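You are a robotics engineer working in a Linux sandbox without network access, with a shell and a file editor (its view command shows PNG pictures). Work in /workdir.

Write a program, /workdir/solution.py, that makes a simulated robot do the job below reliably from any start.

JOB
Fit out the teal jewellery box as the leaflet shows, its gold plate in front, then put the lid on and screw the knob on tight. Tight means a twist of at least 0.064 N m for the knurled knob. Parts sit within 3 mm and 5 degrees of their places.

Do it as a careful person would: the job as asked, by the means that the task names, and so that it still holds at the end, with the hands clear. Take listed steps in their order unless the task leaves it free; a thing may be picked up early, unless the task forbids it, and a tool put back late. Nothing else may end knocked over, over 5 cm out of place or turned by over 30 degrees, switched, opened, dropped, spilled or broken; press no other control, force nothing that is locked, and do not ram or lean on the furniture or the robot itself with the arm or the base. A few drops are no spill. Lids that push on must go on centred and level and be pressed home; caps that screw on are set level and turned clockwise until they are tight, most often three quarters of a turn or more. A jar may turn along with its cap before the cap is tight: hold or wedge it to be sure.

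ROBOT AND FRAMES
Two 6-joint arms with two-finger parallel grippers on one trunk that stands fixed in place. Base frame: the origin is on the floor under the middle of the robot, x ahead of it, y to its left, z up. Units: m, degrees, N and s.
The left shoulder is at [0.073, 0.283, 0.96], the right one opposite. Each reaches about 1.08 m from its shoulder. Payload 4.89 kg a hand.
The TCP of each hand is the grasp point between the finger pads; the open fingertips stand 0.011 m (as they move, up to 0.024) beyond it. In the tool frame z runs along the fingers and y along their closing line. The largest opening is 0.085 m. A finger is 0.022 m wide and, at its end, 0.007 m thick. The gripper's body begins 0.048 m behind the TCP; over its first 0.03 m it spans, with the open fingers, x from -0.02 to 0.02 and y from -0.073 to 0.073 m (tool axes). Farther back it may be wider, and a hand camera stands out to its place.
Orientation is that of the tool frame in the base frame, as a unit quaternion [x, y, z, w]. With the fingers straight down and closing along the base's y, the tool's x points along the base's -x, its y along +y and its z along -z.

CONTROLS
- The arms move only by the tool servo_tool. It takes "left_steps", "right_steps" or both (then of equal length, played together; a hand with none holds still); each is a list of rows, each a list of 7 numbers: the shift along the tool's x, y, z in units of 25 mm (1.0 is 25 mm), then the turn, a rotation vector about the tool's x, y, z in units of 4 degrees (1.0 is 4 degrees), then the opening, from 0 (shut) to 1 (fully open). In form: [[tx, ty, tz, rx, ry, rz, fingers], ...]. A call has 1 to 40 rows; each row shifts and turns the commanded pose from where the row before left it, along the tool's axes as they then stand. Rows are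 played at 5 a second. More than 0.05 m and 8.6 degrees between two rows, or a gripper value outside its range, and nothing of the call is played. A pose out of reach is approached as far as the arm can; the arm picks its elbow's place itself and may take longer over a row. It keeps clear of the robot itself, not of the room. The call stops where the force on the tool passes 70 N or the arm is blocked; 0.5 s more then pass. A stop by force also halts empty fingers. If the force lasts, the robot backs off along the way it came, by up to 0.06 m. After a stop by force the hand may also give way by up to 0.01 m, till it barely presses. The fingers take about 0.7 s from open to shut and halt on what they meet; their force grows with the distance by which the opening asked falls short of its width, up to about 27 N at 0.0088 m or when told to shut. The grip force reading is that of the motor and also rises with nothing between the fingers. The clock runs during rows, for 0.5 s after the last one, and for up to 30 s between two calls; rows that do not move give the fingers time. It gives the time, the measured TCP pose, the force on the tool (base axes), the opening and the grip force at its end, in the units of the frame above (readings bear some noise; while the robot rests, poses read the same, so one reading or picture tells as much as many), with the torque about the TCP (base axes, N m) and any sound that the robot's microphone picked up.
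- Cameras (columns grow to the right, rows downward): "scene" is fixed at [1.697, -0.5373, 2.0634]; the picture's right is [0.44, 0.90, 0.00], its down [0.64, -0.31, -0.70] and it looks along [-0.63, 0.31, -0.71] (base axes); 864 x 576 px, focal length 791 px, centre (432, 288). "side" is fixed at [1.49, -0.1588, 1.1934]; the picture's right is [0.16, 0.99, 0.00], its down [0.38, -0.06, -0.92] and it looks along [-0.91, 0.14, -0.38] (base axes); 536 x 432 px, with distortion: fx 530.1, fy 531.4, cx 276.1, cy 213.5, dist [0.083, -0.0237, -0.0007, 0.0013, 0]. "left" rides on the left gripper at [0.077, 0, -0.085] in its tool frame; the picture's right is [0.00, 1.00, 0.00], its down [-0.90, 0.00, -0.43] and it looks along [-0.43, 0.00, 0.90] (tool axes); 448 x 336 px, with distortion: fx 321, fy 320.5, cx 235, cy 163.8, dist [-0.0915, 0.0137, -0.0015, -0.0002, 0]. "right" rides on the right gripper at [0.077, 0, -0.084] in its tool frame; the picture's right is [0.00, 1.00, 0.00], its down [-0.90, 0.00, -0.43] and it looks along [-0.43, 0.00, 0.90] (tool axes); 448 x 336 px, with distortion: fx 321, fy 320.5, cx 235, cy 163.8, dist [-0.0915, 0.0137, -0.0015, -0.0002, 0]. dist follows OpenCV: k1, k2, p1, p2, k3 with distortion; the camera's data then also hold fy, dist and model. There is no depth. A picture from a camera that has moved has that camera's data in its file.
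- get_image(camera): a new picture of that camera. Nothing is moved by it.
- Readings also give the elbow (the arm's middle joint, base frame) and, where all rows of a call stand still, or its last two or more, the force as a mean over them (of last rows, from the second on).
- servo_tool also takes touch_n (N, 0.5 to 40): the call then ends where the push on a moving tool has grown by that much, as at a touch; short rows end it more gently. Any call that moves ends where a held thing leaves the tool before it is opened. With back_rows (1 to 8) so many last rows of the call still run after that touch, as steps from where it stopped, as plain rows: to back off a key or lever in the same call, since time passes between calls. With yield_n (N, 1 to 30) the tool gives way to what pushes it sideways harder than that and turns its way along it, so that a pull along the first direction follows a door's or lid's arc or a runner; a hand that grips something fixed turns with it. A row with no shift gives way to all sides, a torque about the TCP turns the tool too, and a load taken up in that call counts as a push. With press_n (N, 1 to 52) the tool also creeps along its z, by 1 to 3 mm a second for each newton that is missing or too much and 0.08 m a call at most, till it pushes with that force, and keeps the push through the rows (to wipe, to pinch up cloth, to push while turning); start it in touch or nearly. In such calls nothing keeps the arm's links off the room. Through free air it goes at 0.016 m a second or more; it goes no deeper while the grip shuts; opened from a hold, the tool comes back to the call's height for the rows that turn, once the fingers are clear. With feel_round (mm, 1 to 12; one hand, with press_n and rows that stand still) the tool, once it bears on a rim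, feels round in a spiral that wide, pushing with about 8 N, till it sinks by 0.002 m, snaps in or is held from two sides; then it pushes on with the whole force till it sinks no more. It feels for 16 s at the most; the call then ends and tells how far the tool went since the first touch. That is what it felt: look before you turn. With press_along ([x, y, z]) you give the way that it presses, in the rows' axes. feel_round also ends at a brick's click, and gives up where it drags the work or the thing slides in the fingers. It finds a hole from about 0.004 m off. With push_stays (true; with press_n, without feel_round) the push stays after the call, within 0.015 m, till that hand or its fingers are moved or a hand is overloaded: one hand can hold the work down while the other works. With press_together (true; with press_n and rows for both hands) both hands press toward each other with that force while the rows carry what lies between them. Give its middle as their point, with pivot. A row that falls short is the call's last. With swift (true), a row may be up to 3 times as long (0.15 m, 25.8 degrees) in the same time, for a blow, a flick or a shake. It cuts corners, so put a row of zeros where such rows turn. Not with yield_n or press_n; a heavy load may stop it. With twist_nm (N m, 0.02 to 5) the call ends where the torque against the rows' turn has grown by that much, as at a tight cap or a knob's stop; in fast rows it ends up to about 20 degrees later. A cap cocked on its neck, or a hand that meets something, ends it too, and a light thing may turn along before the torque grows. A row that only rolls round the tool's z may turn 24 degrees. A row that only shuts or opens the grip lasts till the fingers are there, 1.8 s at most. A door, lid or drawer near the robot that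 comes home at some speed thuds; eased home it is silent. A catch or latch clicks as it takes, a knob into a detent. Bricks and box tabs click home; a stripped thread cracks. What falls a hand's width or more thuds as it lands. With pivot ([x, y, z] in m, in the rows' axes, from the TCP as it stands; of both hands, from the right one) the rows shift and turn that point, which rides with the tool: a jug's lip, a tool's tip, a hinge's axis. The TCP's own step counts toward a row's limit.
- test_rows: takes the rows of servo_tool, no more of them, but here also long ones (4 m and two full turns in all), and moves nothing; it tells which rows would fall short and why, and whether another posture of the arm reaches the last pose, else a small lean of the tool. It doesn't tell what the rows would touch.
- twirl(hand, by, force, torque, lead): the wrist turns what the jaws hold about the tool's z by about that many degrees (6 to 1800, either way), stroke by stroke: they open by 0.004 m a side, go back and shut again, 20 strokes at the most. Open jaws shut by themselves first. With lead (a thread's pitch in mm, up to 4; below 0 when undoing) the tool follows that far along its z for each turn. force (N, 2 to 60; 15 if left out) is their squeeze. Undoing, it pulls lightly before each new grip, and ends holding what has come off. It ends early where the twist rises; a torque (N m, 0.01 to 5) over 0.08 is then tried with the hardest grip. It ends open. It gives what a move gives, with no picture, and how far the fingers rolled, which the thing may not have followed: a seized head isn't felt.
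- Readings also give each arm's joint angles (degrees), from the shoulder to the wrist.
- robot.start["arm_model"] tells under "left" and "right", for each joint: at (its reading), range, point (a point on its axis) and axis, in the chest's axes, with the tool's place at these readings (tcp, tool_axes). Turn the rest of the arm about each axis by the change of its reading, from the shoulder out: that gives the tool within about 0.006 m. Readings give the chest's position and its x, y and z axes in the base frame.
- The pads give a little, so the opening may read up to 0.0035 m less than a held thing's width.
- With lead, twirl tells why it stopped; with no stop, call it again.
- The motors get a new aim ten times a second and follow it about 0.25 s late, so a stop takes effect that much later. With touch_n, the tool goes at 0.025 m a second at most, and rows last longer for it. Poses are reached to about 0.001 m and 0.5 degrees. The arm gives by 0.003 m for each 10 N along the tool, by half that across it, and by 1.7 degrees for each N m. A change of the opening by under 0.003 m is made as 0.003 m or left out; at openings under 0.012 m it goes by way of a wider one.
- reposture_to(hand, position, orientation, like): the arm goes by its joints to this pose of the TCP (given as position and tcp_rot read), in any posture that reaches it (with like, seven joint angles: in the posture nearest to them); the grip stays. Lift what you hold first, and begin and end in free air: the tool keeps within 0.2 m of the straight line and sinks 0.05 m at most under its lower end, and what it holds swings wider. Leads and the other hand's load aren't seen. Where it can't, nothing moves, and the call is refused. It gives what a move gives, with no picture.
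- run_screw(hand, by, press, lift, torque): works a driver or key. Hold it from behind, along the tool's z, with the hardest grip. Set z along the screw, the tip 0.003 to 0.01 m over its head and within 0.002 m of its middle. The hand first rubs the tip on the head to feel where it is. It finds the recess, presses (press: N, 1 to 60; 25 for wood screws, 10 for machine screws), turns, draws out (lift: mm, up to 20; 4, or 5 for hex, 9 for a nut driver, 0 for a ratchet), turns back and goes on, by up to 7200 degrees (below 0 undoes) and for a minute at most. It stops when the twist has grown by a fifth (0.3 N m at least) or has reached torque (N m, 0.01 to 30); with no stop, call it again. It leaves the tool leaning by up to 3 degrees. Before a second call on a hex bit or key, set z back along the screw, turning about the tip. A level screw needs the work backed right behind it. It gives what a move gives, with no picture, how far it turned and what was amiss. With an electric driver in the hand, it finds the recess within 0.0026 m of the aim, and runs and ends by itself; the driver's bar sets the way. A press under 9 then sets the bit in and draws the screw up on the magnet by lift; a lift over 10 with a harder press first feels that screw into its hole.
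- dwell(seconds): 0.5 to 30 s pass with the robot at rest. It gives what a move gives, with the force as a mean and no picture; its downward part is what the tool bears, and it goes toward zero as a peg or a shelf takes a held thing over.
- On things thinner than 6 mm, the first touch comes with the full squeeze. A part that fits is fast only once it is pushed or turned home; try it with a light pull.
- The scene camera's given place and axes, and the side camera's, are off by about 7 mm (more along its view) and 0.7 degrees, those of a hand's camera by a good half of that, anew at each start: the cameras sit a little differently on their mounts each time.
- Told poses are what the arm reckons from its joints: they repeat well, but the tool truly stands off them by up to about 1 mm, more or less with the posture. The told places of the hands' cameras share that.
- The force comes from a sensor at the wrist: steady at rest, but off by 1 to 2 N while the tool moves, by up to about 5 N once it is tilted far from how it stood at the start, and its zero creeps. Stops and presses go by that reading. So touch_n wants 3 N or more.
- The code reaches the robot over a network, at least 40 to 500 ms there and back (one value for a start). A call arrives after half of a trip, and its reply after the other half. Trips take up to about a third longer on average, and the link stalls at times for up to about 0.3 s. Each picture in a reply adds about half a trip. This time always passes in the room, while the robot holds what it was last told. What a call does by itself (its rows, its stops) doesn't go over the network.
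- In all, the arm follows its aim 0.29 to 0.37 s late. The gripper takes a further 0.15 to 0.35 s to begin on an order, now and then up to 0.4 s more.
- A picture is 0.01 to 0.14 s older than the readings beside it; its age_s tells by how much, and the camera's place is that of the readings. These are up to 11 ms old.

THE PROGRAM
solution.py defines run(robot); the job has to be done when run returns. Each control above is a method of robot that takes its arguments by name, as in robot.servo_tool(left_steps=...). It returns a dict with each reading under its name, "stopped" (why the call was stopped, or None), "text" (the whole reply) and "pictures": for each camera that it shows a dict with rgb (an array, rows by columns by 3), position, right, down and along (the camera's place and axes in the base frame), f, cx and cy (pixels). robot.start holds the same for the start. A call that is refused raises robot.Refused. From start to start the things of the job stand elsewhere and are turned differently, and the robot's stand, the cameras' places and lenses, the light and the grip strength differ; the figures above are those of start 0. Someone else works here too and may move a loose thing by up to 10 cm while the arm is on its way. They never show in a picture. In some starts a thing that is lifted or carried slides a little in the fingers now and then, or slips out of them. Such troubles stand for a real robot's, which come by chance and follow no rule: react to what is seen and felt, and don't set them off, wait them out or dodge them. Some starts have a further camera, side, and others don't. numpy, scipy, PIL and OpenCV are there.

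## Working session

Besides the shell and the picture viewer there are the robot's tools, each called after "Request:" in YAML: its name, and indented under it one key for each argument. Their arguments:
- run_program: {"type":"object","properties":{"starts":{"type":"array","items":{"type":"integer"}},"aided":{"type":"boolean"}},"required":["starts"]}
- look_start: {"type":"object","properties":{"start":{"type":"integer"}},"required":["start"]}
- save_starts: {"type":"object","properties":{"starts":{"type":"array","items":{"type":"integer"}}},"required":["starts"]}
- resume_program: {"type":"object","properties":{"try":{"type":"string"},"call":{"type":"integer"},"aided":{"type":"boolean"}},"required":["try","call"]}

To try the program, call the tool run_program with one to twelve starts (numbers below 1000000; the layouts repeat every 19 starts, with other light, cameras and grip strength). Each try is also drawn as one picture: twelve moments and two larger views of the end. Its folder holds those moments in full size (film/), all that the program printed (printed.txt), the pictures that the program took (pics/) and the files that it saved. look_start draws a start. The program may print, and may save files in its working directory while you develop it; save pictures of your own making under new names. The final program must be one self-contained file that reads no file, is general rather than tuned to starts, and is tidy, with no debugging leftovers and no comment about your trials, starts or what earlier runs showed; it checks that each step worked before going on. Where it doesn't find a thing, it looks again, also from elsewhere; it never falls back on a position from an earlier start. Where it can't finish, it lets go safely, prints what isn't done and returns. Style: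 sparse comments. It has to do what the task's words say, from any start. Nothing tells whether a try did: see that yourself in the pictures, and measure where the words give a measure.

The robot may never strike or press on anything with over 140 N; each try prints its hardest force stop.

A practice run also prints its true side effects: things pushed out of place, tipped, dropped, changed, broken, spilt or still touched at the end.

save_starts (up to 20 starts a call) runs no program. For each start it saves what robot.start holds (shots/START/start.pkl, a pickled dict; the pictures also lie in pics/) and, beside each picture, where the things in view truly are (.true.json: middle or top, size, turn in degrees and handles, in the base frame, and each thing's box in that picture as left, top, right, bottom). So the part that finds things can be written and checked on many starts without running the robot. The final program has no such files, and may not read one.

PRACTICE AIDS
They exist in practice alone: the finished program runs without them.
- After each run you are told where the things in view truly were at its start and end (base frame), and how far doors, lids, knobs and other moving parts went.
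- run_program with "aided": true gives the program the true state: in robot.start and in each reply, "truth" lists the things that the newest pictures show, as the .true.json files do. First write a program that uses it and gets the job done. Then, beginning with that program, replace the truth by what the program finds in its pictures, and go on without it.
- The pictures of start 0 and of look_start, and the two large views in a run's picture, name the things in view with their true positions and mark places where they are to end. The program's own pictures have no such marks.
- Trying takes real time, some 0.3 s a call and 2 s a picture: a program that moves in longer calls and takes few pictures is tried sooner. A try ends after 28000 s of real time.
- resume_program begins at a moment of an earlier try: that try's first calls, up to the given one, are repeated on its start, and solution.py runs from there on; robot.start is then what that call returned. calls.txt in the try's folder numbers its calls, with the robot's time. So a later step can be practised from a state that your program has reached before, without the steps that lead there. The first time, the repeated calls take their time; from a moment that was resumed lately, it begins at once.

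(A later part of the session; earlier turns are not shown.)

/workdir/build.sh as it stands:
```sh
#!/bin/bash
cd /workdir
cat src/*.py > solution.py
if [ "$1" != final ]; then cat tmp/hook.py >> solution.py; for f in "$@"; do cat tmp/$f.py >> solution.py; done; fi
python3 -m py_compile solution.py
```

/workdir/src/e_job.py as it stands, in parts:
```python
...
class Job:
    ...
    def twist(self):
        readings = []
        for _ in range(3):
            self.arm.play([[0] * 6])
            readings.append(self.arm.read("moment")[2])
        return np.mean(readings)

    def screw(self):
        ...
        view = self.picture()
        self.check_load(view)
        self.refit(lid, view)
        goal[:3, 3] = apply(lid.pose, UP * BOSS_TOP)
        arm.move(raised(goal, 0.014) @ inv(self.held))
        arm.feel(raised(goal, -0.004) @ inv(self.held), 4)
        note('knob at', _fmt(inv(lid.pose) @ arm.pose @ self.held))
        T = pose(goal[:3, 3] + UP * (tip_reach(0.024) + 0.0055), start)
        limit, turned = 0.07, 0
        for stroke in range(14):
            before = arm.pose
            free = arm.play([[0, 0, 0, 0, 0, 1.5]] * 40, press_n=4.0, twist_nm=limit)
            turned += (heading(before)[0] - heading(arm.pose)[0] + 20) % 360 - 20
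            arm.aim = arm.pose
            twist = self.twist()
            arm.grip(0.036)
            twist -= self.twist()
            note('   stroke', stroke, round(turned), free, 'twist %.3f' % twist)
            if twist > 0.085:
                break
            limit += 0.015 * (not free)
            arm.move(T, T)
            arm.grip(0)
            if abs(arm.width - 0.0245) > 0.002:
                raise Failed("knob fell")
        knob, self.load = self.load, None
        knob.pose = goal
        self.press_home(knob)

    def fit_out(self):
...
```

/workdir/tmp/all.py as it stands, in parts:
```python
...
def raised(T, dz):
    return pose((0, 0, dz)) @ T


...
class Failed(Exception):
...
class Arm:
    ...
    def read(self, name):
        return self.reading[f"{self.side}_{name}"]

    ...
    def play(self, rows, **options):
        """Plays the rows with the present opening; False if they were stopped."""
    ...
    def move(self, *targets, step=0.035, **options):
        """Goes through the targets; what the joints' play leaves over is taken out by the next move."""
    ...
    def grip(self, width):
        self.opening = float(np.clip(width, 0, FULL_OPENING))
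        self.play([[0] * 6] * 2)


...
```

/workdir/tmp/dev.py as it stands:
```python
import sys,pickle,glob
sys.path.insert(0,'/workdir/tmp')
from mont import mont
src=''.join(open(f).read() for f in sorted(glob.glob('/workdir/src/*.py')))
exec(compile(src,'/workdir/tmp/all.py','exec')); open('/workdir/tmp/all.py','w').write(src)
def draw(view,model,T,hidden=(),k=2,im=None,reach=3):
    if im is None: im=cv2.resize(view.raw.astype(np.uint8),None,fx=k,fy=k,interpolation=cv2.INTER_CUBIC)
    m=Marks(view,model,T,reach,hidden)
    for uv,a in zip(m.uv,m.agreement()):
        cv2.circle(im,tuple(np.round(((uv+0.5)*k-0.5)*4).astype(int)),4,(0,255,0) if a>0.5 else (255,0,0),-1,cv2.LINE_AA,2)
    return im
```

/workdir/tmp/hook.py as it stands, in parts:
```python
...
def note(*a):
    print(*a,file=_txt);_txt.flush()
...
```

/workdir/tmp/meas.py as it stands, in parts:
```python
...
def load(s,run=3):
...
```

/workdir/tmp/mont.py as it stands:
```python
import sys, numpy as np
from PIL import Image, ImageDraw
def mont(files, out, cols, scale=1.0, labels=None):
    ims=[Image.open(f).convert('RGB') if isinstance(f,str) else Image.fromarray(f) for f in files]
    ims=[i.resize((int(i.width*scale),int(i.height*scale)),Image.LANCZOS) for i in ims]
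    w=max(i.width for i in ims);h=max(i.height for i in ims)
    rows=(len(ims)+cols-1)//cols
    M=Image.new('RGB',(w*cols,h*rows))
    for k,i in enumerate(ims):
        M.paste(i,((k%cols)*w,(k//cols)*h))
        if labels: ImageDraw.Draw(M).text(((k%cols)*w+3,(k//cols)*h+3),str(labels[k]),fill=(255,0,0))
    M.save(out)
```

```bash
cd /workdir && grep -n 'stopped in row 17' runs/018_start7/dev.txt | cut -c150-600; grep -n -A40 '===== lid' runs/018_start6/dev.txt | cut -c1-250; grep -E 'T teal jew|stroke|=====' runs/018_start5/dev.txt | cut -c1-100; grep -E 'in tool|=====' runs/018_start6/dev.txt | cut -c1-110 | awk '{print $2,$3,$(NF-4),$(NF-3),$(NF-2),$(NF-1),$NF}' | uniq | head -70 | tr '\n' ';'
```

```text
pped in row 17 (right hand): the torque grew by the amount asked; the commanded pose is now the measured one
328:===== lid (878.7 49.2 740.3 | 0.0 0.0 159.4)
329-   plan (-10, 49, 78) 10.6
330-#178 t=320.3 r servo n=14  [0.8724, 0.0419, 0.8503] F [0.0, -0.7, -0.1] M [0.1, -0.01, 0.01] w 0.0402 0.1 
331-#179 pic right
332-   refit lid (-0.4 -0.1 0.0 | 0.0 0.0 0.0) 0.86 0.86
333-#180 t=321.6 r servo n=2  [0.8756, 0.0454, 0.8287] F [0.0, -0.1, 0.3] M [0.02, -0.02, 0.02] w 0.0402 0.1 
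334-#181 t=324.9 r servo n=13 {'touch_n': 6.0} [0.8787, 0.0491, 0.8009] F [0.5, -0.5, 0.8] M [0.08, 0.08, 0.03] w 0.0402 0.0 
335-#182 t=326.4 r servo n=2  [0.8786, 0.0491, 0.8009] F [0.6, -0.6, 1.0] M [0.0, 0.03, 0.04] w 0.0215 23.6 
336-#183 pic right
337-   load (0.5 0.6 1.1 | 0.4 -0.1 0.2) 0.81
338-#184 t=328.1 r servo n=4  [0.8787, 0.0489, 0.8676] F [0.3, -0.2, -2.2] M [0.06, 0.02, 0.02] w 0.0215 23.8 
339-      T teal box lid 1 [0.879, 0.05, 0.83] -21.0 tilt 0 in tool [ 6.  0. 37.]
340-#185 pic right
341-   load (-0.0 -0.3 0.0 | -0.1 0.1 -0.1) 0.88
342-#186 t=331.0 r servo n=13  [0.6237, -0.0024, 0.8665] F [0.2, -0.2, 0.0] M [0.02, 0.02, 0.02] w 0.0 19.3 stopped in row 12 (right hand): the held thing left the tool; the commanded pose is now the measured one
343-      T earring pad 1 [0.673, 0.034, 0.763] -174.0 tilt 0 
344-      T teal box lid 1 [0.661, -0.004, 0.794] 4.0 tilt 16 
345-MISHAP the arm was stopped on its way
346-#187 t=332.3 r servo n=3  [0.6235, -0.0023, 0.9259] F [0.5, -0.4, 0.1] M [0.05, 0.05, 0.03] w 0.0 19.6 
347-#188 t=337.6 r servo n=18  [0.2614, -0.2328, 1.0151] F [0.3, -0.2, -0.3] M [0.06, 0.02, 0.0] w 0.085 0.0 
348-#189 pic right
349-#190 pic scene
350-LOST [{'name': 'teal box lid', 'centre': [0.661, -0.004, 0.794], 'size': [0.187, 0.131, 0.047], 'yaw': 4.0, 'tilt': 16, 'foot_top_z': [0.74, 0.847]}]
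351-#191 t=342.1 r servo n=18  [0.6294, 0.0227, 0.9615] F [-0.5, -0.2, -0.1] M [0.02, -0.09, 0.0] w 0.085 0.1 
352-#192 pic right
353-#193 t=346.3 r servo n=17  [0.5694, -0.0368, 0.9377] F [0.3, 0.1, 0.2] M [0.02, 0.05, 0.03] w 0.085 0.1 
354-#194 pic right
355-#195 t=350.8 r servo n=18  [0.6605, -0.0466, 0.9621] F [-0.7, -0.4, -0.3] M [0.06, -0.11, 0.02] w 0.085 0.0 
356-#196 pic right
357-#197 t=354.8 r servo n=16  [0.7015, -0.0186, 0.9617] F [-0.4, -0.9, -0.3] M [0.13, -0.08, 0.0] w 0.085 0.0 
358-#198 pic right
359-cpu 18.077331345
===== long divider (407.2 235.3 748.2 | 0.0 0.0 8.7)
      T teal jewellery box 1 [0.601, 0.056, 0.756] 78.0 tilt 0 in tool [-11.  -0.  52.]
===== short divider (418.5 162.1 748.2 | 0.0 0.0 8.7)
      T teal jewellery box 1 [0.599, 0.056, 0.756] 78.0 tilt 0 in tool [17. 28. 46.]
===== short divider (412.8 198.7 748.2 | 0.0 0.0 8.7)
===== ring pad (931.1 -104.7 739.6 | 0.0 0.0 73.3)
===== ring pad (663.7 -118.0 739.6 | 0.0 0.0 75.1)
===== watch pillow (627.0 214.1 740.2 | 0.0 0.0 167.2)
===== earring pad (426.2 56.8 740.2 | 0.0 0.0 120.9)
===== lid (865.9 81.6 740.2 | 0.0 0.0 15.3)
===== knob (757.1 -85.3 740.3 | 0.0 0.0 27.8)
      T teal jewellery box 1 [0.596, 0.055, 0.756] 78.0 tilt 0 
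   stroke 0 240 True twist 0.007
   stroke 1 480 True twist 0.013
   stroke 2 720 True twist 0.010
   stroke 3 960 True twist 0.013
   stroke 4 1200 True twist 0.010
   stroke 5 1440 True twist 0.017
   stroke 6 1541 False twist -0.097
   stroke 7 1546 False twist -0.103
   stroke 8 1547 False twist -0.103
      T teal jewellery box 1 [0.597, 0.056, 0.756] 76.0 tilt 0 
   stroke 9 1551 False twist -0.123
   stroke 10 1557 False twist -0.107
      T teal jewellery box 1 [0.597, 0.056, 0.756] 72.0 tilt 0 
   stroke 11 1563 False twist -0.097
      T teal jewellery box 1 [0.597, 0.056, 0.756] 69.0 tilt 0 
   stroke 12 1569 False twist -0.090
      T teal jewellery box 1 [0.597, 0.056, 0.756] 65.0 tilt 0 
   stroke 13 1574 False twist -0.110
long divider 748.7 | 0.0 0.0 -12.2);long divider in tool [-13. 0. 23.];long divider in tool [-12. -0. 24.];long divider in tool [-12. -0. 25.];long divider in tool [-13. -0. 24.];long divider in tool [-12. -0. 24.];long divider in tool [-12. 0. 24.];long divider in tool [-12. 1. 24.];long divider in tool [-12. -0. 24.];teal jewellery in tool [-11. 0. 53.];long divider in tool [-12. 0. 24.];long divider in tool [-12. -0. 24.];long divider in tool [-12. 0. 24.];short divider 748.7 | 0.0 0.0 -12.2);short divider in tool [16. -1. 23.];short divider in tool [16. 0. 26.];short divider in tool [17. 0. 25.];short divider in tool [16. -0. 24.];short divider in tool [16. 0. 24.];short divider in tool [16. 0. 25.];short divider in tool [17. -0. 25.];short divider in tool [16. 0. 24.];short divider in tool [16. 1. 24.];short divider 748.7 | 0.0 0.0 -12.2);short divider in tool [17. -0. 24.];short divider in tool [16. 0. 27.];short divider in tool [16. 0. 25.];short divider in tool [17. 0. 26.];short divider in tool [17. 0. 25.];short divider in tool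 [17. -0. 25.];teal jewellery in tool [17. 26. 55.];long divider in tool [17. 27. 53.];short divider in tool [17. -1. 25.];short divider in tool [17. -0. 25.];short divider in tool [16. -0. 25.];ring pad 739.9 | 0.0 0.0 -60.4);ring pad tool [ 0. -0. 14.];ring pad in tool [-1. -1. 14.];ring pad in tool [-0. -0. 14.];ring pad in tool [-1. -0. 14.];ring pad in tool [-0. 0. 15.];ring pad in tool [-0. -0. 14.];ring pad tool [ 0. 1. 14.];ring pad in tool [-1. -0. 14.];ring pad tool [ 0. 0. 15.];ring pad tool [ 0. -0. 14.];ring pad in tool [-1. -0. 14.];ring pad tool [ 0. 0. 14.];ring pad tool [ 0. 0. 31.];ring pad 740.0 | 0.0 0.0 52.5);ring pad tool [ 1. 0. 15.];ring pad tool [ 0. 0. 15.];ring pad tool [ 1. -0. 15.];ring pad in tool [-0. 0. 14.];ring pad tool [ 0. 0. 14.];ring pad tool [ 0. -0. 15.];ring pad tool [ 0. 0. 15.];ring pad tool [ 0. 0. 31.];watch pillow 740.4 | 0.0 0.0 71.1);watch pillow tool [ 5. -0. 17.];watch pillow tool [ 5. -0. 18.];watch pillow tool [ 5. 0. 17.];watch pillow tool [ 5. -1. 17.];watch pillow tool [ 4. -0. 17.];watch pillow in tool [14. -1. 33.];earring pad 739.9 | 0.0 0.0 17.8);earring pad tool [ 1. 0. 14.];earring pad in tool [-0. 0. 14.];earring pad tool [ 0. 0. 14.];earring pad in tool [-0. -0. 14.];
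```

```bash
cd /workdir && python3 - <<'EOF'
s=open('src/e_job.py').read()
a=s.index('        limit, turned = 0.07, 0');b=s.index('        knob, self.load = self.load, None')
s=s[:a]+'''        still = [[0] * 6] * 2
        for stroke in range(14):
            zero = self.twist()
            if not arm.play([[0, 0, 0, 0, 0, 1.5]] * 40, press_n=4.0, twist_nm=0.07):
                for _ in range(8):
                    arm.play(still + [[0, 0, 0, 0, 0, 0.5]] * 2 + still, press_n=5.0)
                    if arm.read("moment")[2] > zero + 0.12:
                        break
            arm.aim = arm.pose
            twist = self.twist()
            arm.grip(0.036)
            twist -= self.twist()
            note('   stroke', stroke, 'twist %.3f' % twist)
            if twist > 0.09:
                break
            arm.move(T, T)
            arm.grip(0)
            if abs(arm.width - 0.0245) > 0.002:
                raise Failed("knob fell")
        arm.grip(0.036)
'''+s[b:]
s=s.replace("for _ in range(3):\n            self.arm.play([[0] * 6])","for _ in range(2):\n            self.arm.play([[0] * 6])")
s=s.replace("        knob.pose = goal\n","        knob.pose = goal\n        arm.move(raised(arm.aim, 0.01))\n")
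open('src/e_job.py','w').write(s)
EOF
./build.sh x_stat
```

```text
(no output)
```

Request:
run_program:
  starts: [8,9,10,11,12,13]
  aided: true

```text
start 8: the program ran to its end; ended at 728 s after 306 calls; force stops 0; side effects: none; picture: runs/019_start8/film.png
truly, at the start (base frame, m): teal jewellery box middle [0.668, 0.023, 0.756], turned 3.0 degrees; long divider middle [0.47, -0.037, 0.761], turned -18.0 degrees; short divider middle [0.448, -0.108, 0.761], turned -18.0 degrees; short divider middle [0.459, -0.073, 0.761], turned -18.0 degrees; ring pad middle [0.354, 0.049, 0.758], turned 116.0 degrees; ring pad middle [0.689, -0.115, 0.758], turned 60.0 degrees; watch pillow middle [0.905, -0.126, 0.758], turned -126.0 degrees; earring pad middle [0.515, -0.201, 0.758], turned 162.0 degrees; teal box lid middle [0.915, 0.061, 0.763], turned -180.0 degrees; knurled knob middle [0.831, -0.05, 0.749], turned -39.0 degrees; leaflet middle [0.623, 0.243, 0.873], turned 1.0 degrees; divider rack middle [0.459, -0.073, 0.749], turned -18.0 degrees
truly, at the end (base frame, m): teal jewellery box middle [0.67, 0.023, 0.756], turned 3.0 degrees; long divider middle [0.67, 0.023, 0.758], turned 3.0 degrees; short divider middle [0.642, 0.022, 0.758], turned 92.0 degrees; short divider middle [0.699, 0.025, 0.758], turned 95.0 degrees; ring pad middle [0.614, 0.049, 0.763], turned -178.0 degrees; ring pad middle [0.616, -0.007, 0.763], turned 2.0 degrees; watch pillow middle [0.674, -0.005, 0.763], turned -175.0 degrees; earring pad middle [0.725, 0.054, 0.763], turned -178.0 degrees; teal box lid middle [0.669, 0.024, 0.781], turned -177.0 degrees; knurled knob middle [0.669, 0.024, 0.809], turned -31.0 degrees; leaflet middle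 [0.623, 0.243, 0.873], turned 1.0 degrees; divider rack middle [0.46, -0.069, 0.749], turned -17.0 degrees
truly, parts that move: red gift tray left inner wall turns from 90 (shut) to 0 (open) degrees: 0 at the start, 0 to 0 on the way, 0 at the end; red gift tray left wall top turns from 90 (shut) to 0 (open) degrees: 0 at the start, 0 to 0 on the way, 0 at the end; red gift tray left back ear turns from 90 (shut) to 0 (open) degrees: 0 at the start, 0 to 0 on the way, 0 at the end
lost watch pillow [([0.812, -0.115, 0.758], 1)]
lost knob [([0.831, -0.05, 0.749], 0)]

start 9: the program ran to its end; ended at 618 s after 292 calls; force stops 0; side effects: none; picture: runs/019_start9/film.png
truly, at the start (base frame, m): teal jewellery box middle [0.674, 0.151, 0.756], turned 7.0 degrees; long divider middle [0.439, 0.189, 0.761], turned -15.0 degrees; short divider middle [0.42, 0.117, 0.761], turned -15.0 degrees; short divider middle [0.43, 0.153, 0.761], turned -15.0 degrees; ring pad middle [0.431, 0.276, 0.758], turned -136.0 degrees; ring pad middle [0.814, -0.025, 0.758], turned 85.0 degrees; watch pillow middle [1.005, -0.033, 0.758], turned 7.0 degrees; earring pad middle [0.525, -0.024, 0.758], turned -52.0 degrees; teal box lid middle [0.911, 0.127, 0.763], turned -17.0 degrees; knurled knob middle [0.647, -0.065, 0.749], turned 105.0 degrees; leaflet middle [0.612, 0.454, 0.873], turned 2.0 degrees; divider rack middle [0.43, 0.153, 0.749], turned -15.0 degrees
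truly, at the end (base frame, m): teal jewellery box middle [0.672, 0.152, 0.756], turned 7.0 degrees; long divider middle [0.672, 0.152, 0.758], turned 7.0 degrees; short divider middle [0.644, 0.149, 0.758], turned 97.0 degrees; short divider middle [0.699, 0.156, 0.758], turned 97.0 degrees; ring pad middle [0.613, 0.173, 0.763], turned -173.0 degrees; ring pad middle [0.62, 0.118, 0.763], turned -173.0 degrees; watch pillow middle [0.674, 0.126, 0.763], turned 7.0 degrees; earring pad middle [0.723, 0.188, 0.763], turned 7.0 degrees; teal box lid middle [0.672, 0.152, 0.781], turned 7.0 degrees; knurled knob middle [0.672, 0.152, 0.809], turned 90.0 degrees; divider rack middle [0.43, 0.153, 0.749], turned -15.0 degrees; leaflet middle [0.612, 0.454, 0.873], turned 2.0 degrees
truly, parts that move: red gift tray left inner wall turns from 90 (shut) to 0 (open) degrees: 0 at the start, 0 to 0 on the way, 0 at the end; red gift tray left front ear turns from 90 (shut) to 0 (open) degrees: 0 at the start, 0 to 0 on the way, 0 at the end; red gift tray left wall top turns from 90 (shut) to 0 (open) degrees: 0 at the start, 0 to 0 on the way, 0 at the end; red gift tray left outer wall turns from 90 (shut) to 0 (open) degrees: 0 at the start, 0 to 0 on the way, 0 at the end; red gift tray left back ear turns from 90 (shut) to 0 (open) degrees: 0 at the start, 0 to 0 on the way, 0 at the end
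lost earring pad [([0.525, -0.024, 0.758], 0)]

start 10: the program ran to its end; ended at 489 s after 242 calls; force stops 0; side effects: jb knob is still touched; picture: runs/019_start10/film.png
truly, at the start (base frame, m): teal jewellery box middle [0.628, 0.073, 0.756], turned -164.0 degrees; long divider middle [0.385, 0.156, 0.761], turned 6.0 degrees; short divider middle [0.393, 0.083, 0.761], turned 6.0 degrees; short divider middle [0.389, 0.119, 0.761], turned 6.0 degrees; ring pad middle [0.402, -0.082, 0.758], turned 93.0 degrees; ring pad middle [0.628, -0.13, 0.758], turned 154.0 degrees; watch pillow middle [0.871, -0.097, 0.758], turned -140.0 degrees; earring pad middle [0.49, -0.074, 0.758], turned -109.0 degrees; teal box lid middle [0.896, 0.064, 0.763], turned -20.0 degrees; knurled knob middle [0.622, -0.061, 0.749], turned 111.0 degrees; leaflet middle [0.733, 0.323, 0.873], turned 11.0 degrees; divider rack middle [0.389, 0.119, 0.749], turned 6.0 degrees
truly, at the end (base frame, m): teal jewellery box middle [0.625, 0.068, 0.756], turned -163.0 degrees; long divider middle [0.625, 0.069, 0.758], turned 17.0 degrees; short divider middle [0.652, 0.077, 0.758], turned 106.0 degrees; short divider middle [0.598, 0.061, 0.758], turned 106.0 degrees; ring pad middle [0.685, 0.058, 0.763], turned -163.0 degrees; ring pad middle [0.67, 0.112, 0.763], turned -163.0 degrees; watch pillow middle [0.618, 0.095, 0.763], turned -164.0 degrees; earring pad middle [0.579, 0.026, 0.763], turned -73.0 degrees; teal box lid middle [0.973, 0.056, 0.763], turned -20.0 degrees; knurled knob middle [0.866, 0.021, 0.815], turned 151.0 degrees; blue sweet tin middle [1.155, 0.04, 0.76], turned 0.0 degrees; leaflet middle [0.733, 0.323, 0.873],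 turned 11.0 degrees; red gift tray left inner wall middle [1.257, 0.02, 0.741], turned to 0.0 degrees (shut 90.0, open 0.0); red gift tray left wall top middle [1.285, 0.02, 0.741], turned to 0.0 degrees (shut 90.0, open 0.0)
truly, parts that move: red gift tray left inner wall turns from 90 (shut) to 0 (open) degrees: 0 at the start, 0 to 0 on the way, 0 at the end; red gift tray left wall top turns from 90 (shut) to 0 (open) degrees: 0 at the start, 0 to 0 on the way, 0 at the end; red gift tray left front ear turns from 90 (shut) to 0 (open) degrees: 0 at the start, 0 to 0 on the way, 0 at the end; red gift tray left outer wall turns from 90 (shut) to 0 (open) degrees: 0 at the start, 0 to 0 on the way, 0 at the end; red gift tray left back ear turns from 90 (shut) to 0 (open) degrees: 0 at the start, 0 to 0 on the way, 0 at the end
lost lid [([0.973, 0.056, 0.763], 0)]
lost lid [([0.973, 0.056, 0.763], 0)]
lost lid [([0.973, 0.056, 0.763], 0)]
lost lid [([0.973, 0.056, 0.763], 0)]
lost lid [([0.973, 0.056, 0.763], 0)]
still held knob

start 11: the program ran to its end; ended at 47 s after 23 calls; force stops 0; side effects: none; picture: runs/019_start11/film.png
truly, at the start (base frame, m): teal jewellery box middle [0.62, 0.015, 0.756], turned 4.0 degrees; long divider middle [0.366, 0.144, 0.761], turned 10.0 degrees; short divider middle [0.38, 0.072, 0.761], turned 10.0 degrees; short divider middle [0.373, 0.108, 0.761], turned 10.0 degrees; ring pad middle [0.378, -0.058, 0.758], turned -166.0 degrees; ring pad middle [0.868, 0.103, 0.758], turned -45.0 degrees; watch pillow middle [1.015, -0.08, 0.758], turned 94.0 degrees; earring pad middle [0.473, -0.07, 0.758], turned -27.0 degrees; teal box lid middle [0.805, -0.047, 0.763], turned -88.0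 degrees; knurled knob middle [0.7, -0.128, 0.749], turned 141.0 degrees; leaflet middle [0.722, 0.348, 0.873], turned -5.0 degrees; divider rack middle [0.373, 0.108, 0.749], turned 10.0 degrees
truly, at the end (base frame, m): teal jewellery box middle [0.62, 0.015, 0.756], turned 4.0 degrees; long divider middle [0.366, 0.144, 0.761], turned 10.0 degrees; short divider middle [0.38, 0.072, 0.761], turned 10.0 degrees; short divider middle [0.373, 0.108, 0.761], turned 10.0 degrees; ring pad middle [0.378, -0.058, 0.758], turned -166.0 degrees; ring pad middle [0.868, 0.103, 0.758], turned -45.0 degrees; watch pillow middle [1.015, -0.08, 0.758], turned 94.0 degrees; earring pad middle [0.473, -0.07, 0.758], turned -27.0 degrees; teal box lid middle [0.805, -0.047, 0.763], turned -88.0 degrees; knurled knob middle [0.7, -0.128, 0.749], turned 141.0 degrees; divider rack middle [0.373, 0.108, 0.749], turned 10.0 degrees; leaflet middle [0.722, 0.348, 0.873], turned -5.0 degrees
Traceback (most recent call last):
  File "solution.py", line 1107, in run
    try: _dev(r) if '_dev' in globals() else _run(r)
         ~~~~^^^
  File "solution.py", line 1135, in _dev
    try: _run(robot)
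         ~~~~^^^^^^^
  File "solution.py", line 1066, in run
    job.survey()
    ~~~~~~~~~~^^
  File "solution.py", line 766, in survey
    if plate_in_front(views + close, T, [thing.solid for thing in self.things[1:]]) < 0:
       ^^^^^^^^^^^^^^^^^^^^^^^^^^^^^^^^^^^^^^^^^^^^^^^^^^^^^^^^^^^^^^^^^^^^^^^^^^^^^^^^
TypeError: '<' not supported between instances of 'NoneType' and 'int'

start 12: the program ran to its end; ended at 516 s after 272 calls; force stops 0; side effects: none; picture: runs/019_start12/film.png
truly, at the start (base frame, m): teal jewellery box middle [0.616, 0.037, 0.756], turned -158.0 degrees; long divider middle [0.371, 0.102, 0.761], turned -18.0 degrees; short divider middle [0.348, 0.032, 0.761], turned -18.0 degrees; short divider middle [0.359, 0.067, 0.761], turned -18.0 degrees; ring pad middle [0.384, -0.183, 0.758], turned -139.0 degrees; ring pad middle [0.963, -0.106, 0.758], turned 83.0 degrees; watch pillow middle [0.572, -0.165, 0.758], turned -89.0 degrees; earring pad middle [0.342, -0.066, 0.758], turned 8.0 degrees; teal box lid middle [0.848, 0.04, 0.763], turned 4.0 degrees; knurled knob middle [0.659, -0.2, 0.749], turned -112.0 degrees; leaflet middle [0.632, 0.271, 0.873], turned 3.0 degrees; divider rack middle [0.359, 0.067, 0.749], turned -18.0 degrees
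truly, at the end (base frame, m): teal jewellery box middle [0.615, 0.034, 0.756], turned -158.0 degrees; long divider middle [0.614, 0.035, 0.758], turned 22.0 degrees; short divider middle [0.64, 0.045, 0.758], turned 111.0 degrees; short divider middle [0.589, 0.024, 0.758], turned 112.0 degrees; ring pad middle [0.677, 0.029, 0.763], turned -159.0 degrees; ring pad middle [0.655, 0.081, 0.763], turned -159.0 degrees; watch pillow middle [0.605, 0.06, 0.763], turned -158.0 degrees; earring pad middle [0.572, -0.011, 0.763], turned 22.0 degrees; teal box lid middle [0.614, 0.035, 0.781], turned 22.0 degrees; knurled knob middle [0.614, 0.035, 0.809], turned -130.0 degrees; leaflet middle [0.632, 0.271, 0.873], turned 3.0 degrees; divider rack middle [0.358, 0.064, 0.749], turned -19.0 degrees
truly, parts that move: red gift tray left inner wall turns from 90 (shut) to 0 (open) degrees: 0 at the start, 0 to 0 on the way, 0 at the end

start 13: the program ran to its end; ended at 368 s after 169 calls; force stops 0; side effects: none; picture: runs/019_start13/film.png
truly, at the start (base frame, m): teal jewellery box middle [0.679, 0.133, 0.756], turned 1.0 degrees; long divider middle [0.457, 0.221, 0.761], turned -2.0 degrees; short divider middle [0.455, 0.147, 0.761], turned -2.0 degrees; short divider middle [0.456, 0.184, 0.761], turned -2.0 degrees; ring pad middle [0.378, -0.016, 0.758], turned 131.0 degrees; ring pad middle [0.859, 0.01, 0.758], turned 0.0 degrees; watch pillow middle [0.733, 0.257, 0.758], turned 13.0 degrees; earring pad middle [0.48, 0.077, 0.758], turned 22.0 degrees; teal box lid middle [0.944, 0.176, 0.763], turned -97.0 degrees; knurled knob middle [0.779, -0.004, 0.749], turned 173.0 degrees; leaflet middle [0.702, 0.44, 0.873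], turned 5.0 degrees; divider rack middle [0.456, 0.184, 0.749], turned -2.0 degrees
truly, at the end (base frame, m): teal jewellery box middle [0.678, 0.132, 0.756], turned 1.0 degrees; long divider middle [0.678, 0.132, 0.758], turned 1.0 degrees; short divider middle [0.65, 0.132, 0.758], turned 90.0 degrees; short divider middle [0.706, 0.133, 0.758], turned 91.0 degrees; ring pad middle [0.622, 0.16, 0.763], turned -179.0 degrees; ring pad middle [0.623, 0.104, 0.763], turned 1.0 degrees; watch pillow middle [0.678, 0.105, 0.763], turned 1.0 degrees; earring pad middle [0.733, 0.16, 0.763], turned 0.0 degrees; teal box lid middle [0.944, 0.176, 0.763], turned -97.0 degrees; knurled knob middle [0.779, -0.004, 0.749], turned 173.0 degrees; leaflet middle [0.702, 0.44, 0.873], turned 5.0 degrees; divider rack middle [0.456, 0.185, 0.749], turned -2.0 degrees
Traceback (most recent call last):
  File "solution.py", line 1107, in run
    try: _dev(r) if '_dev' in globals() else _run(r)
         ~~~~^^^
  File "solution.py", line 1135, in _dev
    try: _run(robot)
         ~~~~^^^^^^^
  File "solution.py", line 1067, in run
    job.fit_out()
    ~~~~~~~~~~~^^
  File "solution.py", line 1059, in fit_out
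    self.install(self.all(LID)[0], pose(UP * LEDGE))
                 ~~~~~~~~~~~~~^^^
IndexError: list index out of range
```

```bash
cd /workdir; for s in 8 9 10 12; do echo == $s; grep -E 'stroke [5-9]|knob at|slid |press -?[0-9]|peck|MISHAP|plan' runs/019_start$s/dev.txt | sed 's/(.*|.*)//' | cut -c1-70 | tr -s ' ' | tr '\n' ';' ; echo; done; grep -B6 -A1 MISHAP runs/019_start8/dev.txt | cut -c1-260;  grep -B6 -A1 MISHAP runs/019_start9/dev.txt | cut -c1-260; grep -B5 MISHAP runs/019_start10/dev.txt | cut -c1-300 | head -30
```

```text
== 8
 plan (0, -18, 3) 3.1; slid 0.1; press -0.1; plan (0, -18, 93) 2.2; slid 0.2; press -0.1; plan (0, -18, 93) 2.2; slid 0.2; press 0.1; plan (0, 26, 93) 1.3; peck 0 0 above 17.0 ; press -0.2; plan (0, 150, 93) 2.0; peck 0 0 above 28.6 ; peck 1 0 above 28.9 ; peck -1 0 above 28.5 ; peck 0 1 above 29.4 ; peck 0 -1 above 19.5 ; press -0.0; plan (0, 54, 3) 1.7;MISHAP the watch pillow is not where it was; plan (0, 75, 3) 1.4; peck 0 0 above 17.7 ; press -0.6; plan (0, 72, 93) 0.5; peck 0 0 above 16.6 ; press -0.3; plan (-20, 60, 63) 20.3; peck 0 0 above -0.4 ; plan (0, 74, 33) 0.9;MISHAP the knob is not where it was; plan (0, 36, 78) 0.9;knob at ; stroke 5 twist 0.015; stroke 6 twist 0.110; press -1.0;
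== 9
 plan (0, -15, 7) 2.9; slid 0.0; press 0.3; plan (0, -15, 97) 2.2; slid -0.2; press 0.2; plan (0, -15, 97) 2.2; slid -0.7; press -0.1; plan (0, 44, 7) 1.8; peck 0 0 above 16.9 ; press -0.0; plan (0, -5, 97) 2.0; peck 0 0 above 17.8 ; press 0.2; plan (-30, 7, 8) 32.5; peck 0 0 above 16.8 ; press -0.1; plan (0, 38, 98) 1.2;MISHAP the earring pad has slipped out; plan (0, 38, 98) 1.2; peck 0 0 above 16.0 ; press -0.0; plan (-30, 53, 77) 30.5; peck 0 0 above -0.5 ; plan (0, 59, 82) 0.5;knob at ; stroke 5 twist 0.015; stroke 6 twist 0.130; press -0.6;
== 10
 plan (0, 6, 16) 2.4; slid 0.6; press 14.8; plan (0, 6, 106) 2.0; slid 0.7; press -0.6; plan (0, 6, 106) 2.0; slid 0.7; press -0.6; plan (0, 3, 106) 2.1; peck 0 0 above 16.7 ; press -0.5; plan (0, 64, 107) 0.9; peck 0 0 above 16.3 ; press -0.6; plan (0, 41, 17) 1.6; peck 0 0 above 16.7 ; press -1.0; plan (0, 71, 107) 0.8; peck 0 0 above 17.0 ; press -0.5; plan (-20, 60, 97) 20.7;MISHAP the lid is not where it was; plan (-30, 50, 87) 30.7;MISHAP the arm was stopped on its way; plan (-30, 50, 87) 30.7;MISHAP the arm was stopped on its way; plan (-30, 50, 87) 30.7;MISHAP the arm was stopped on its way; plan (-30, 50, 87) 30.7;MISHAP the arm was stopped on its way; plan (0, 81, 47) 0.7;MISHAP the arm was stopped on its way;
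== 12
 plan (0, -18, 22) 2.7; slid 0.7; press -0.6; plan (0, -18, 112) 2.6; slid 1.2; press -0.5; plan (0, -18, 112) 2.6; slid 1.0; press -0.5; plan (0, 40, 22) 1.6; peck 0 0 above 17.3 ; press -0.5; plan (-10, -6, 112) 12.4; peck 0 0 above 25.8 ; peck 1 0 above 16.6 ; press -0.7; plan (0, 91, 22) 1.4; peck 0 0 above 16.8 ; press -1.0; plan (0, 98, 112) 1.4; peck 0 0 above 16.9 ; press -0.5; plan (0, 54, 72) 0.3; peck 0 0 above -0.5 ; plan (0, 68, 82) 0.4;knob at ; stroke 5 twist 0.005; stroke 6 twist 0.110; press -1.6;
===== watch pillow (906.1 -125.2 739.7 | 0.0 0.0 54.1)
   plan (0, 54, 3) 1.7
#140 t=312.5 r servo n=15  [0.906, -0.1253, 0.8224] F [0.2, 0.6, -0.4] M [-0.08, 0.01, 0.0] w 0.0644 0.0 
      T watch pillow 1 [0.812, -0.115, 0.758] -105.0 tilt 1 
#141 pic right
   refit watch pillow (0.0 0.0 0.0 | 0.0 0.0 0.0) 0.0 0.0
MISHAP the watch pillow is not where it was
#142 t=314.8 r servo n=3  [0.9056, -0.1249, 0.8832] F [-0.6, 0.8, -0.2] M [-0.11, -0.1, -0.01] w 0.0644 0.2 
--
#204 t=450.4 r servo n=3  [0.6681, 0.0227, 0.8696] F [1.4, 0.5, -0.4] M [-0.03, 0.14, 0.05] w 0.0287 0.1 
===== knob (832.5 -49.1 739.4 | 0.0 0.0 44.3)
   plan (0, 74, 33) 0.9
#205 t=453.9 r servo n=11  [0.8323, -0.0493, 0.8162] F [1.0, 0.2, -0.1] M [-0.01, 0.15, -0.02] w 0.038 0.0 
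#206 pic right
   refit knob (0.1 0.7 0.0 | 0.0 0.0 0.0) 0.74 0.38
MISHAP the knob is not where it was
#207 t=456.2 r servo n=3  [0.8328, -0.0489, 0.8762] F [0.4, 0.6, -1.0] M [-0.07, 0.04, -0.02] w 0.038 0.0 
#153 t=302.0 r servo n=13 {'touch_n': 6.0} [0.5245, -0.0224, 0.7719] F [0.3, -0.1, 0.0] M [0.04, 0.05, 0.0] w 0.0636 0.1 
#154 t=304.5 r servo n=2  [0.5245, -0.0225, 0.772] F [0.3, -0.7, -0.1] M [0.13, 0.05, 0.0] w 0.05 32.4 
#155 pic right
   load (0.7 -0.7 1.2 | 0.2 0.2 0.0) 0.98
#156 t=306.6 r servo n=4  [0.5243, -0.0228, 0.8379] F [0.4, -0.6, -1.0] M [0.11, 0.04, 0.0] w 0.0388 0.0 stopped in row 4 (right hand): the held thing left the tool; the commanded pose is now the measured one
#157 pic right
MISHAP the earring pad has slipped out
#158 t=308.3 r servo n=3  [0.5243, -0.023, 0.8983] F [0.3, -0.2, -1.0] M [0.05, 0.04, -0.02] w 0.0 26.7 
===== lid (895.5 62.9 740.4 | 0.0 0.0 160.3)
   plan (-20, 60, 97) 20.7
#168 t=310.5 r servo n=15  [0.8868, 0.0461, 0.8492] F [-0.6, 0.6, 0.9] M [-0.12, -0.06, -0.03] w 0.0401 0.0 
#169 pic right
   refit lid (0.5 -6.3 0.0 | 0.0 0.0 0.4) 0.04 0.01
MISHAP the lid is not where it was
--
#180 t=338.8 r servo n=19  [0.9496, 0.0064, 0.9278] F [-0.1, 0.4, 0.1] M [-0.03, -0.02, -0.03] w 0.0852 0.0 
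#181 pic right
===== lid (973.0 56.0 740.0 | 0.0 0.0 -20.0)
   plan (-30, 50, 87) 30.7
#182 t=344.1 r servo n=28  [0.9488, 0.0091, 0.9156] F [-0.2, -0.2, 1.0] M [0.02, 0.03, 0.02] w 0.0403 0.0 right hand out of reach, approached as far as the arm can: row 6 (row 6: joint 3 at its end (1 is at the shoulder); short by 0.004 m and 5.0 degrees)
MISHAP the arm was stopped on its way
--
#193 t=372.1 r servo n=19  [0.9489, 0.0063, 0.9274] F [-0.5, 0.1, 1.0] M [-0.04, -0.03, -0.02] w 0.0847 0.1 
#194 pic right
===== lid (973.0 56.0 740.0 | 0.0 0.0 -20.0)
   plan (-30, 50, 87) 30.7
#195 t=377.1 r servo n=28  [0.9484, 0.0099, 0.9158] F [-0.7, 0.1, 1.6] M [-0.03, -0.01, 0.0] w 0.0403 0.0 right hand out of reach, approached as far as the arm can: row 6 (row 6: joint 3 at its end (1 is at the shoulder); short by 0.004 m and 5.0 degrees)
MISHAP the arm was stopped on its way
--
#206 t=405.2 r servo n=19  [0.9483, 0.0066, 0.9273] F [-0.1, 0.2, 0.6] M [-0.05, 0.02, 0.0] w 0.0847 0.0 
#207 pic right
===== lid (973.0 56.0 740.0 | 0.0 0.0 -20.0)
   plan (-30, 50, 87) 30.7
#208 t=410.2 r servo n=28  [0.9472, 0.0098, 0.9156] F [0.1, 0.1, 1.2] M [-0.01, 0.08, 0.01] w 0.0401 0.0 right hand out of reach, approached as far as the arm can: row 6 (row 6: joint 3 at its end (1 is at the shoulder); short by 0.004 m and 4.0 degrees)
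MISHAP the arm was stopped on its way
--
#219 t=438.4 r servo n=19  [0.9495, 0.0063, 0.9276] F [-0.5, -0.4, 0.7] M [0.03, -0.02, 0.01] w 0.0852 0.2 
#220 pic right
```

```bash
cd /workdir && sed -n 28,52p runs/019_start10/dev.txt | cut -c1-230; python3 - <<'EOF'
exec(open('tmp/dev.py').read())
start,log=pickle.load(open('runs/019_start13/log.pkl','rb'))
m=start['arm_model']
for s in m:
    print(s)
    for k in ('at','range','point','axis','tcp'): print(' ',k,m[s][k])
ims=[o['pictures']['right']['rgb'] for k,a,o in log if k=='get_image'][:6]
start,log=pickle.load(open('runs/019_start11/log.pkl','rb'))
ims+=[o['pictures']['right']['rgb'] for k,a,o in log if k=='get_image'][1:11]
mont(ims,'tmp/a.png',4,0.9)
EOF
```

```text
   refit long divider (0.8 0.1 0.0 | 0.0 0.0 -0.0) 0.82 0.82
#26 t=66.3 r servo n=2  [0.3737, 0.1547, 0.8128] F [-0.1, 0.7, 1.0] M [-0.11, -0.01, 0.0] w 0.0163 0.0 
#27 t=69.7 r servo n=13 {'touch_n': 6.0} [0.374, 0.1551, 0.7846] F [-0.2, 0.4, 0.8] M [-0.07, -0.03, 0.02] w 0.0163 0.1 
#28 t=71.3 r servo n=2  [0.374, 0.1552, 0.7846] F [-0.3, 0.3, 0.9] M [-0.04, -0.03, 0.01] w 0.0041 32.8 
#29 pic right
   load (0.5 -0.9 0.2 | 0.2 -1.0 0.2) 0.95
#30 t=73.1 r servo n=4  [0.3749, 0.1549, 0.8381] F [-0.2, 0.3, -0.2] M [-0.04, -0.04, 0.0] w 0.0041 33.4 
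      T long divider 1 [0.386, 0.156, 0.815] 6.0 tilt 0 in tool [-11.   0.  23.]
#31 pic right
   load (1.0 -0.6 -0.7 | 0.2 -1.9 0.3) 0.72
#32 t=76.7 r servo n=13  [0.6168, 0.0689, 0.8191] F [-0.4, 0.7, 0.6] M [-0.11, -0.04, 0.0] w 0.0041 33.3 
      T long divider 1 [0.627, 0.072, 0.796] 16.0 tilt 1 in tool [-11.  -0.  23.]
#33 pic right
   load (-2.7 -0.2 2.8 | 0.0 -1.9 0.1) 0.09
   refit box (-0.4 -0.1 0.0 | 0.0 0.0 0.0) 0.91 0.91
#34 t=78.3 r servo n=3  [0.6015, 0.1239, 0.8199] F [-0.3, 0.5, -0.1] M [-0.07, -0.03, 0.0] w 0.0041 32.9 
      T long divider 1 [0.612, 0.127, 0.796] 16.0 tilt 1 in tool [-11.  -0.  24.]
#35 t=80.6 r servo n=9 {'touch_n': 7.0} [0.6019, 0.1241, 0.8086] F [0.3, 0.6, 1.4] M [-0.09, 0.09, 0.0] w 0.0041 33.1 stopped in row 8 (right hand): the force on the tool changed by as much as was asked; the commanded pose now lie
      T long divider 1 [0.612, 0.127, 0.785] 16.0 tilt 0 in tool [-10.  -0.  24.]
   slid 0.6
#36 t=81.7 r servo n=2  [0.6018, 0.1238, 0.8206] F [-0.2, 0.3, -0.1] M [-0.05, -0.03, -0.01] w 0.0041 33.1 
      T long divider 1 [0.612, 0.127, 0.797] 16.0 tilt 0 in tool [-10.   0.  24.]
#37 t=83.1 r servo n=3  [0.6171, 0.0692, 0.8179] F [-0.2, 0.6, -0.2] M [-0.09, -0.02, -0.01] w 0.0041 32.9 
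      T long divider 1 [0.629, 0.073, 0.795] 17.0 tilt 3 in tool [-11.   0.  24.]
#38 t=84.3 r servo n=2  [0.6178, 0.069, 0.816] F [-0.4, 0.6, 0.8] M [-0.09, -0.05, -0.01] w 0.0041 33.4 
left
  at [-3.9, 3.97, 0.0, 110.28, 114.27, 90.0, -3.91]
  range [[-170.0, 170.0], [-95.0, 112.0], [0.0, 0.0], [2.0, 164.0], [-66.0, 273.0], [-170.0, 170.0], [-175.0, 175.0]]
  point [[0.06, 0.42, 0.0], [0.0694, 0.2823, 0.0], [0.0694, 0.2823, 0.0], [0.0898, 0.415, 0.424], [0.4464, 0.4393, 0.263], [0.455, 0.3126, 0.263], [0.5548, 0.3194, 0.163]]
  axis [[0.0, 0.0, -1.0], [-0.068, 0.9977, 0.0], [0.0, 0.0, 0.0], [-0.068, 0.9977, 0.0], [0.068, -0.9977, 0.0], [0.9977, 0.068, 0.0004], [-0.0004, 0.0, 1.0]]
  tcp [0.5549, 0.3194, 0.021]
right
  at [14.97, 6.45, 0.0, 94.71, 101.1, 89.99, 14.99]
  range [[-170.0, 170.0], [-95.0, 112.0], [0.0, 0.0], [2.0, 164.0], [-66.0, 273.0], [-170.0, 170.0], [-175.0, 175.0]]
  point [[0.06, -0.42, 0.0], [0.0244, -0.2867, 0.0], [0.0244, -0.2867, 0.0], [0.1043, -0.4009, 0.4223], [0.4758, -0.3016, 0.3464], [0.443, -0.1789, 0.3464], [0.5395, -0.1531, 0.2463]]
  axis [[0.0, 0.0, 1.0], [-0.2583, 0.9661, 0.0], [0.0, 0.0, 0.0], [-0.2583, 0.9661, 0.0], [0.2583, -0.9661, 0.0], [-0.9661, -0.2583, 0.0011], [-0.0011, -0.0001, -1.0]]
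  tcp [0.5394, -0.1531, 0.1043]
```

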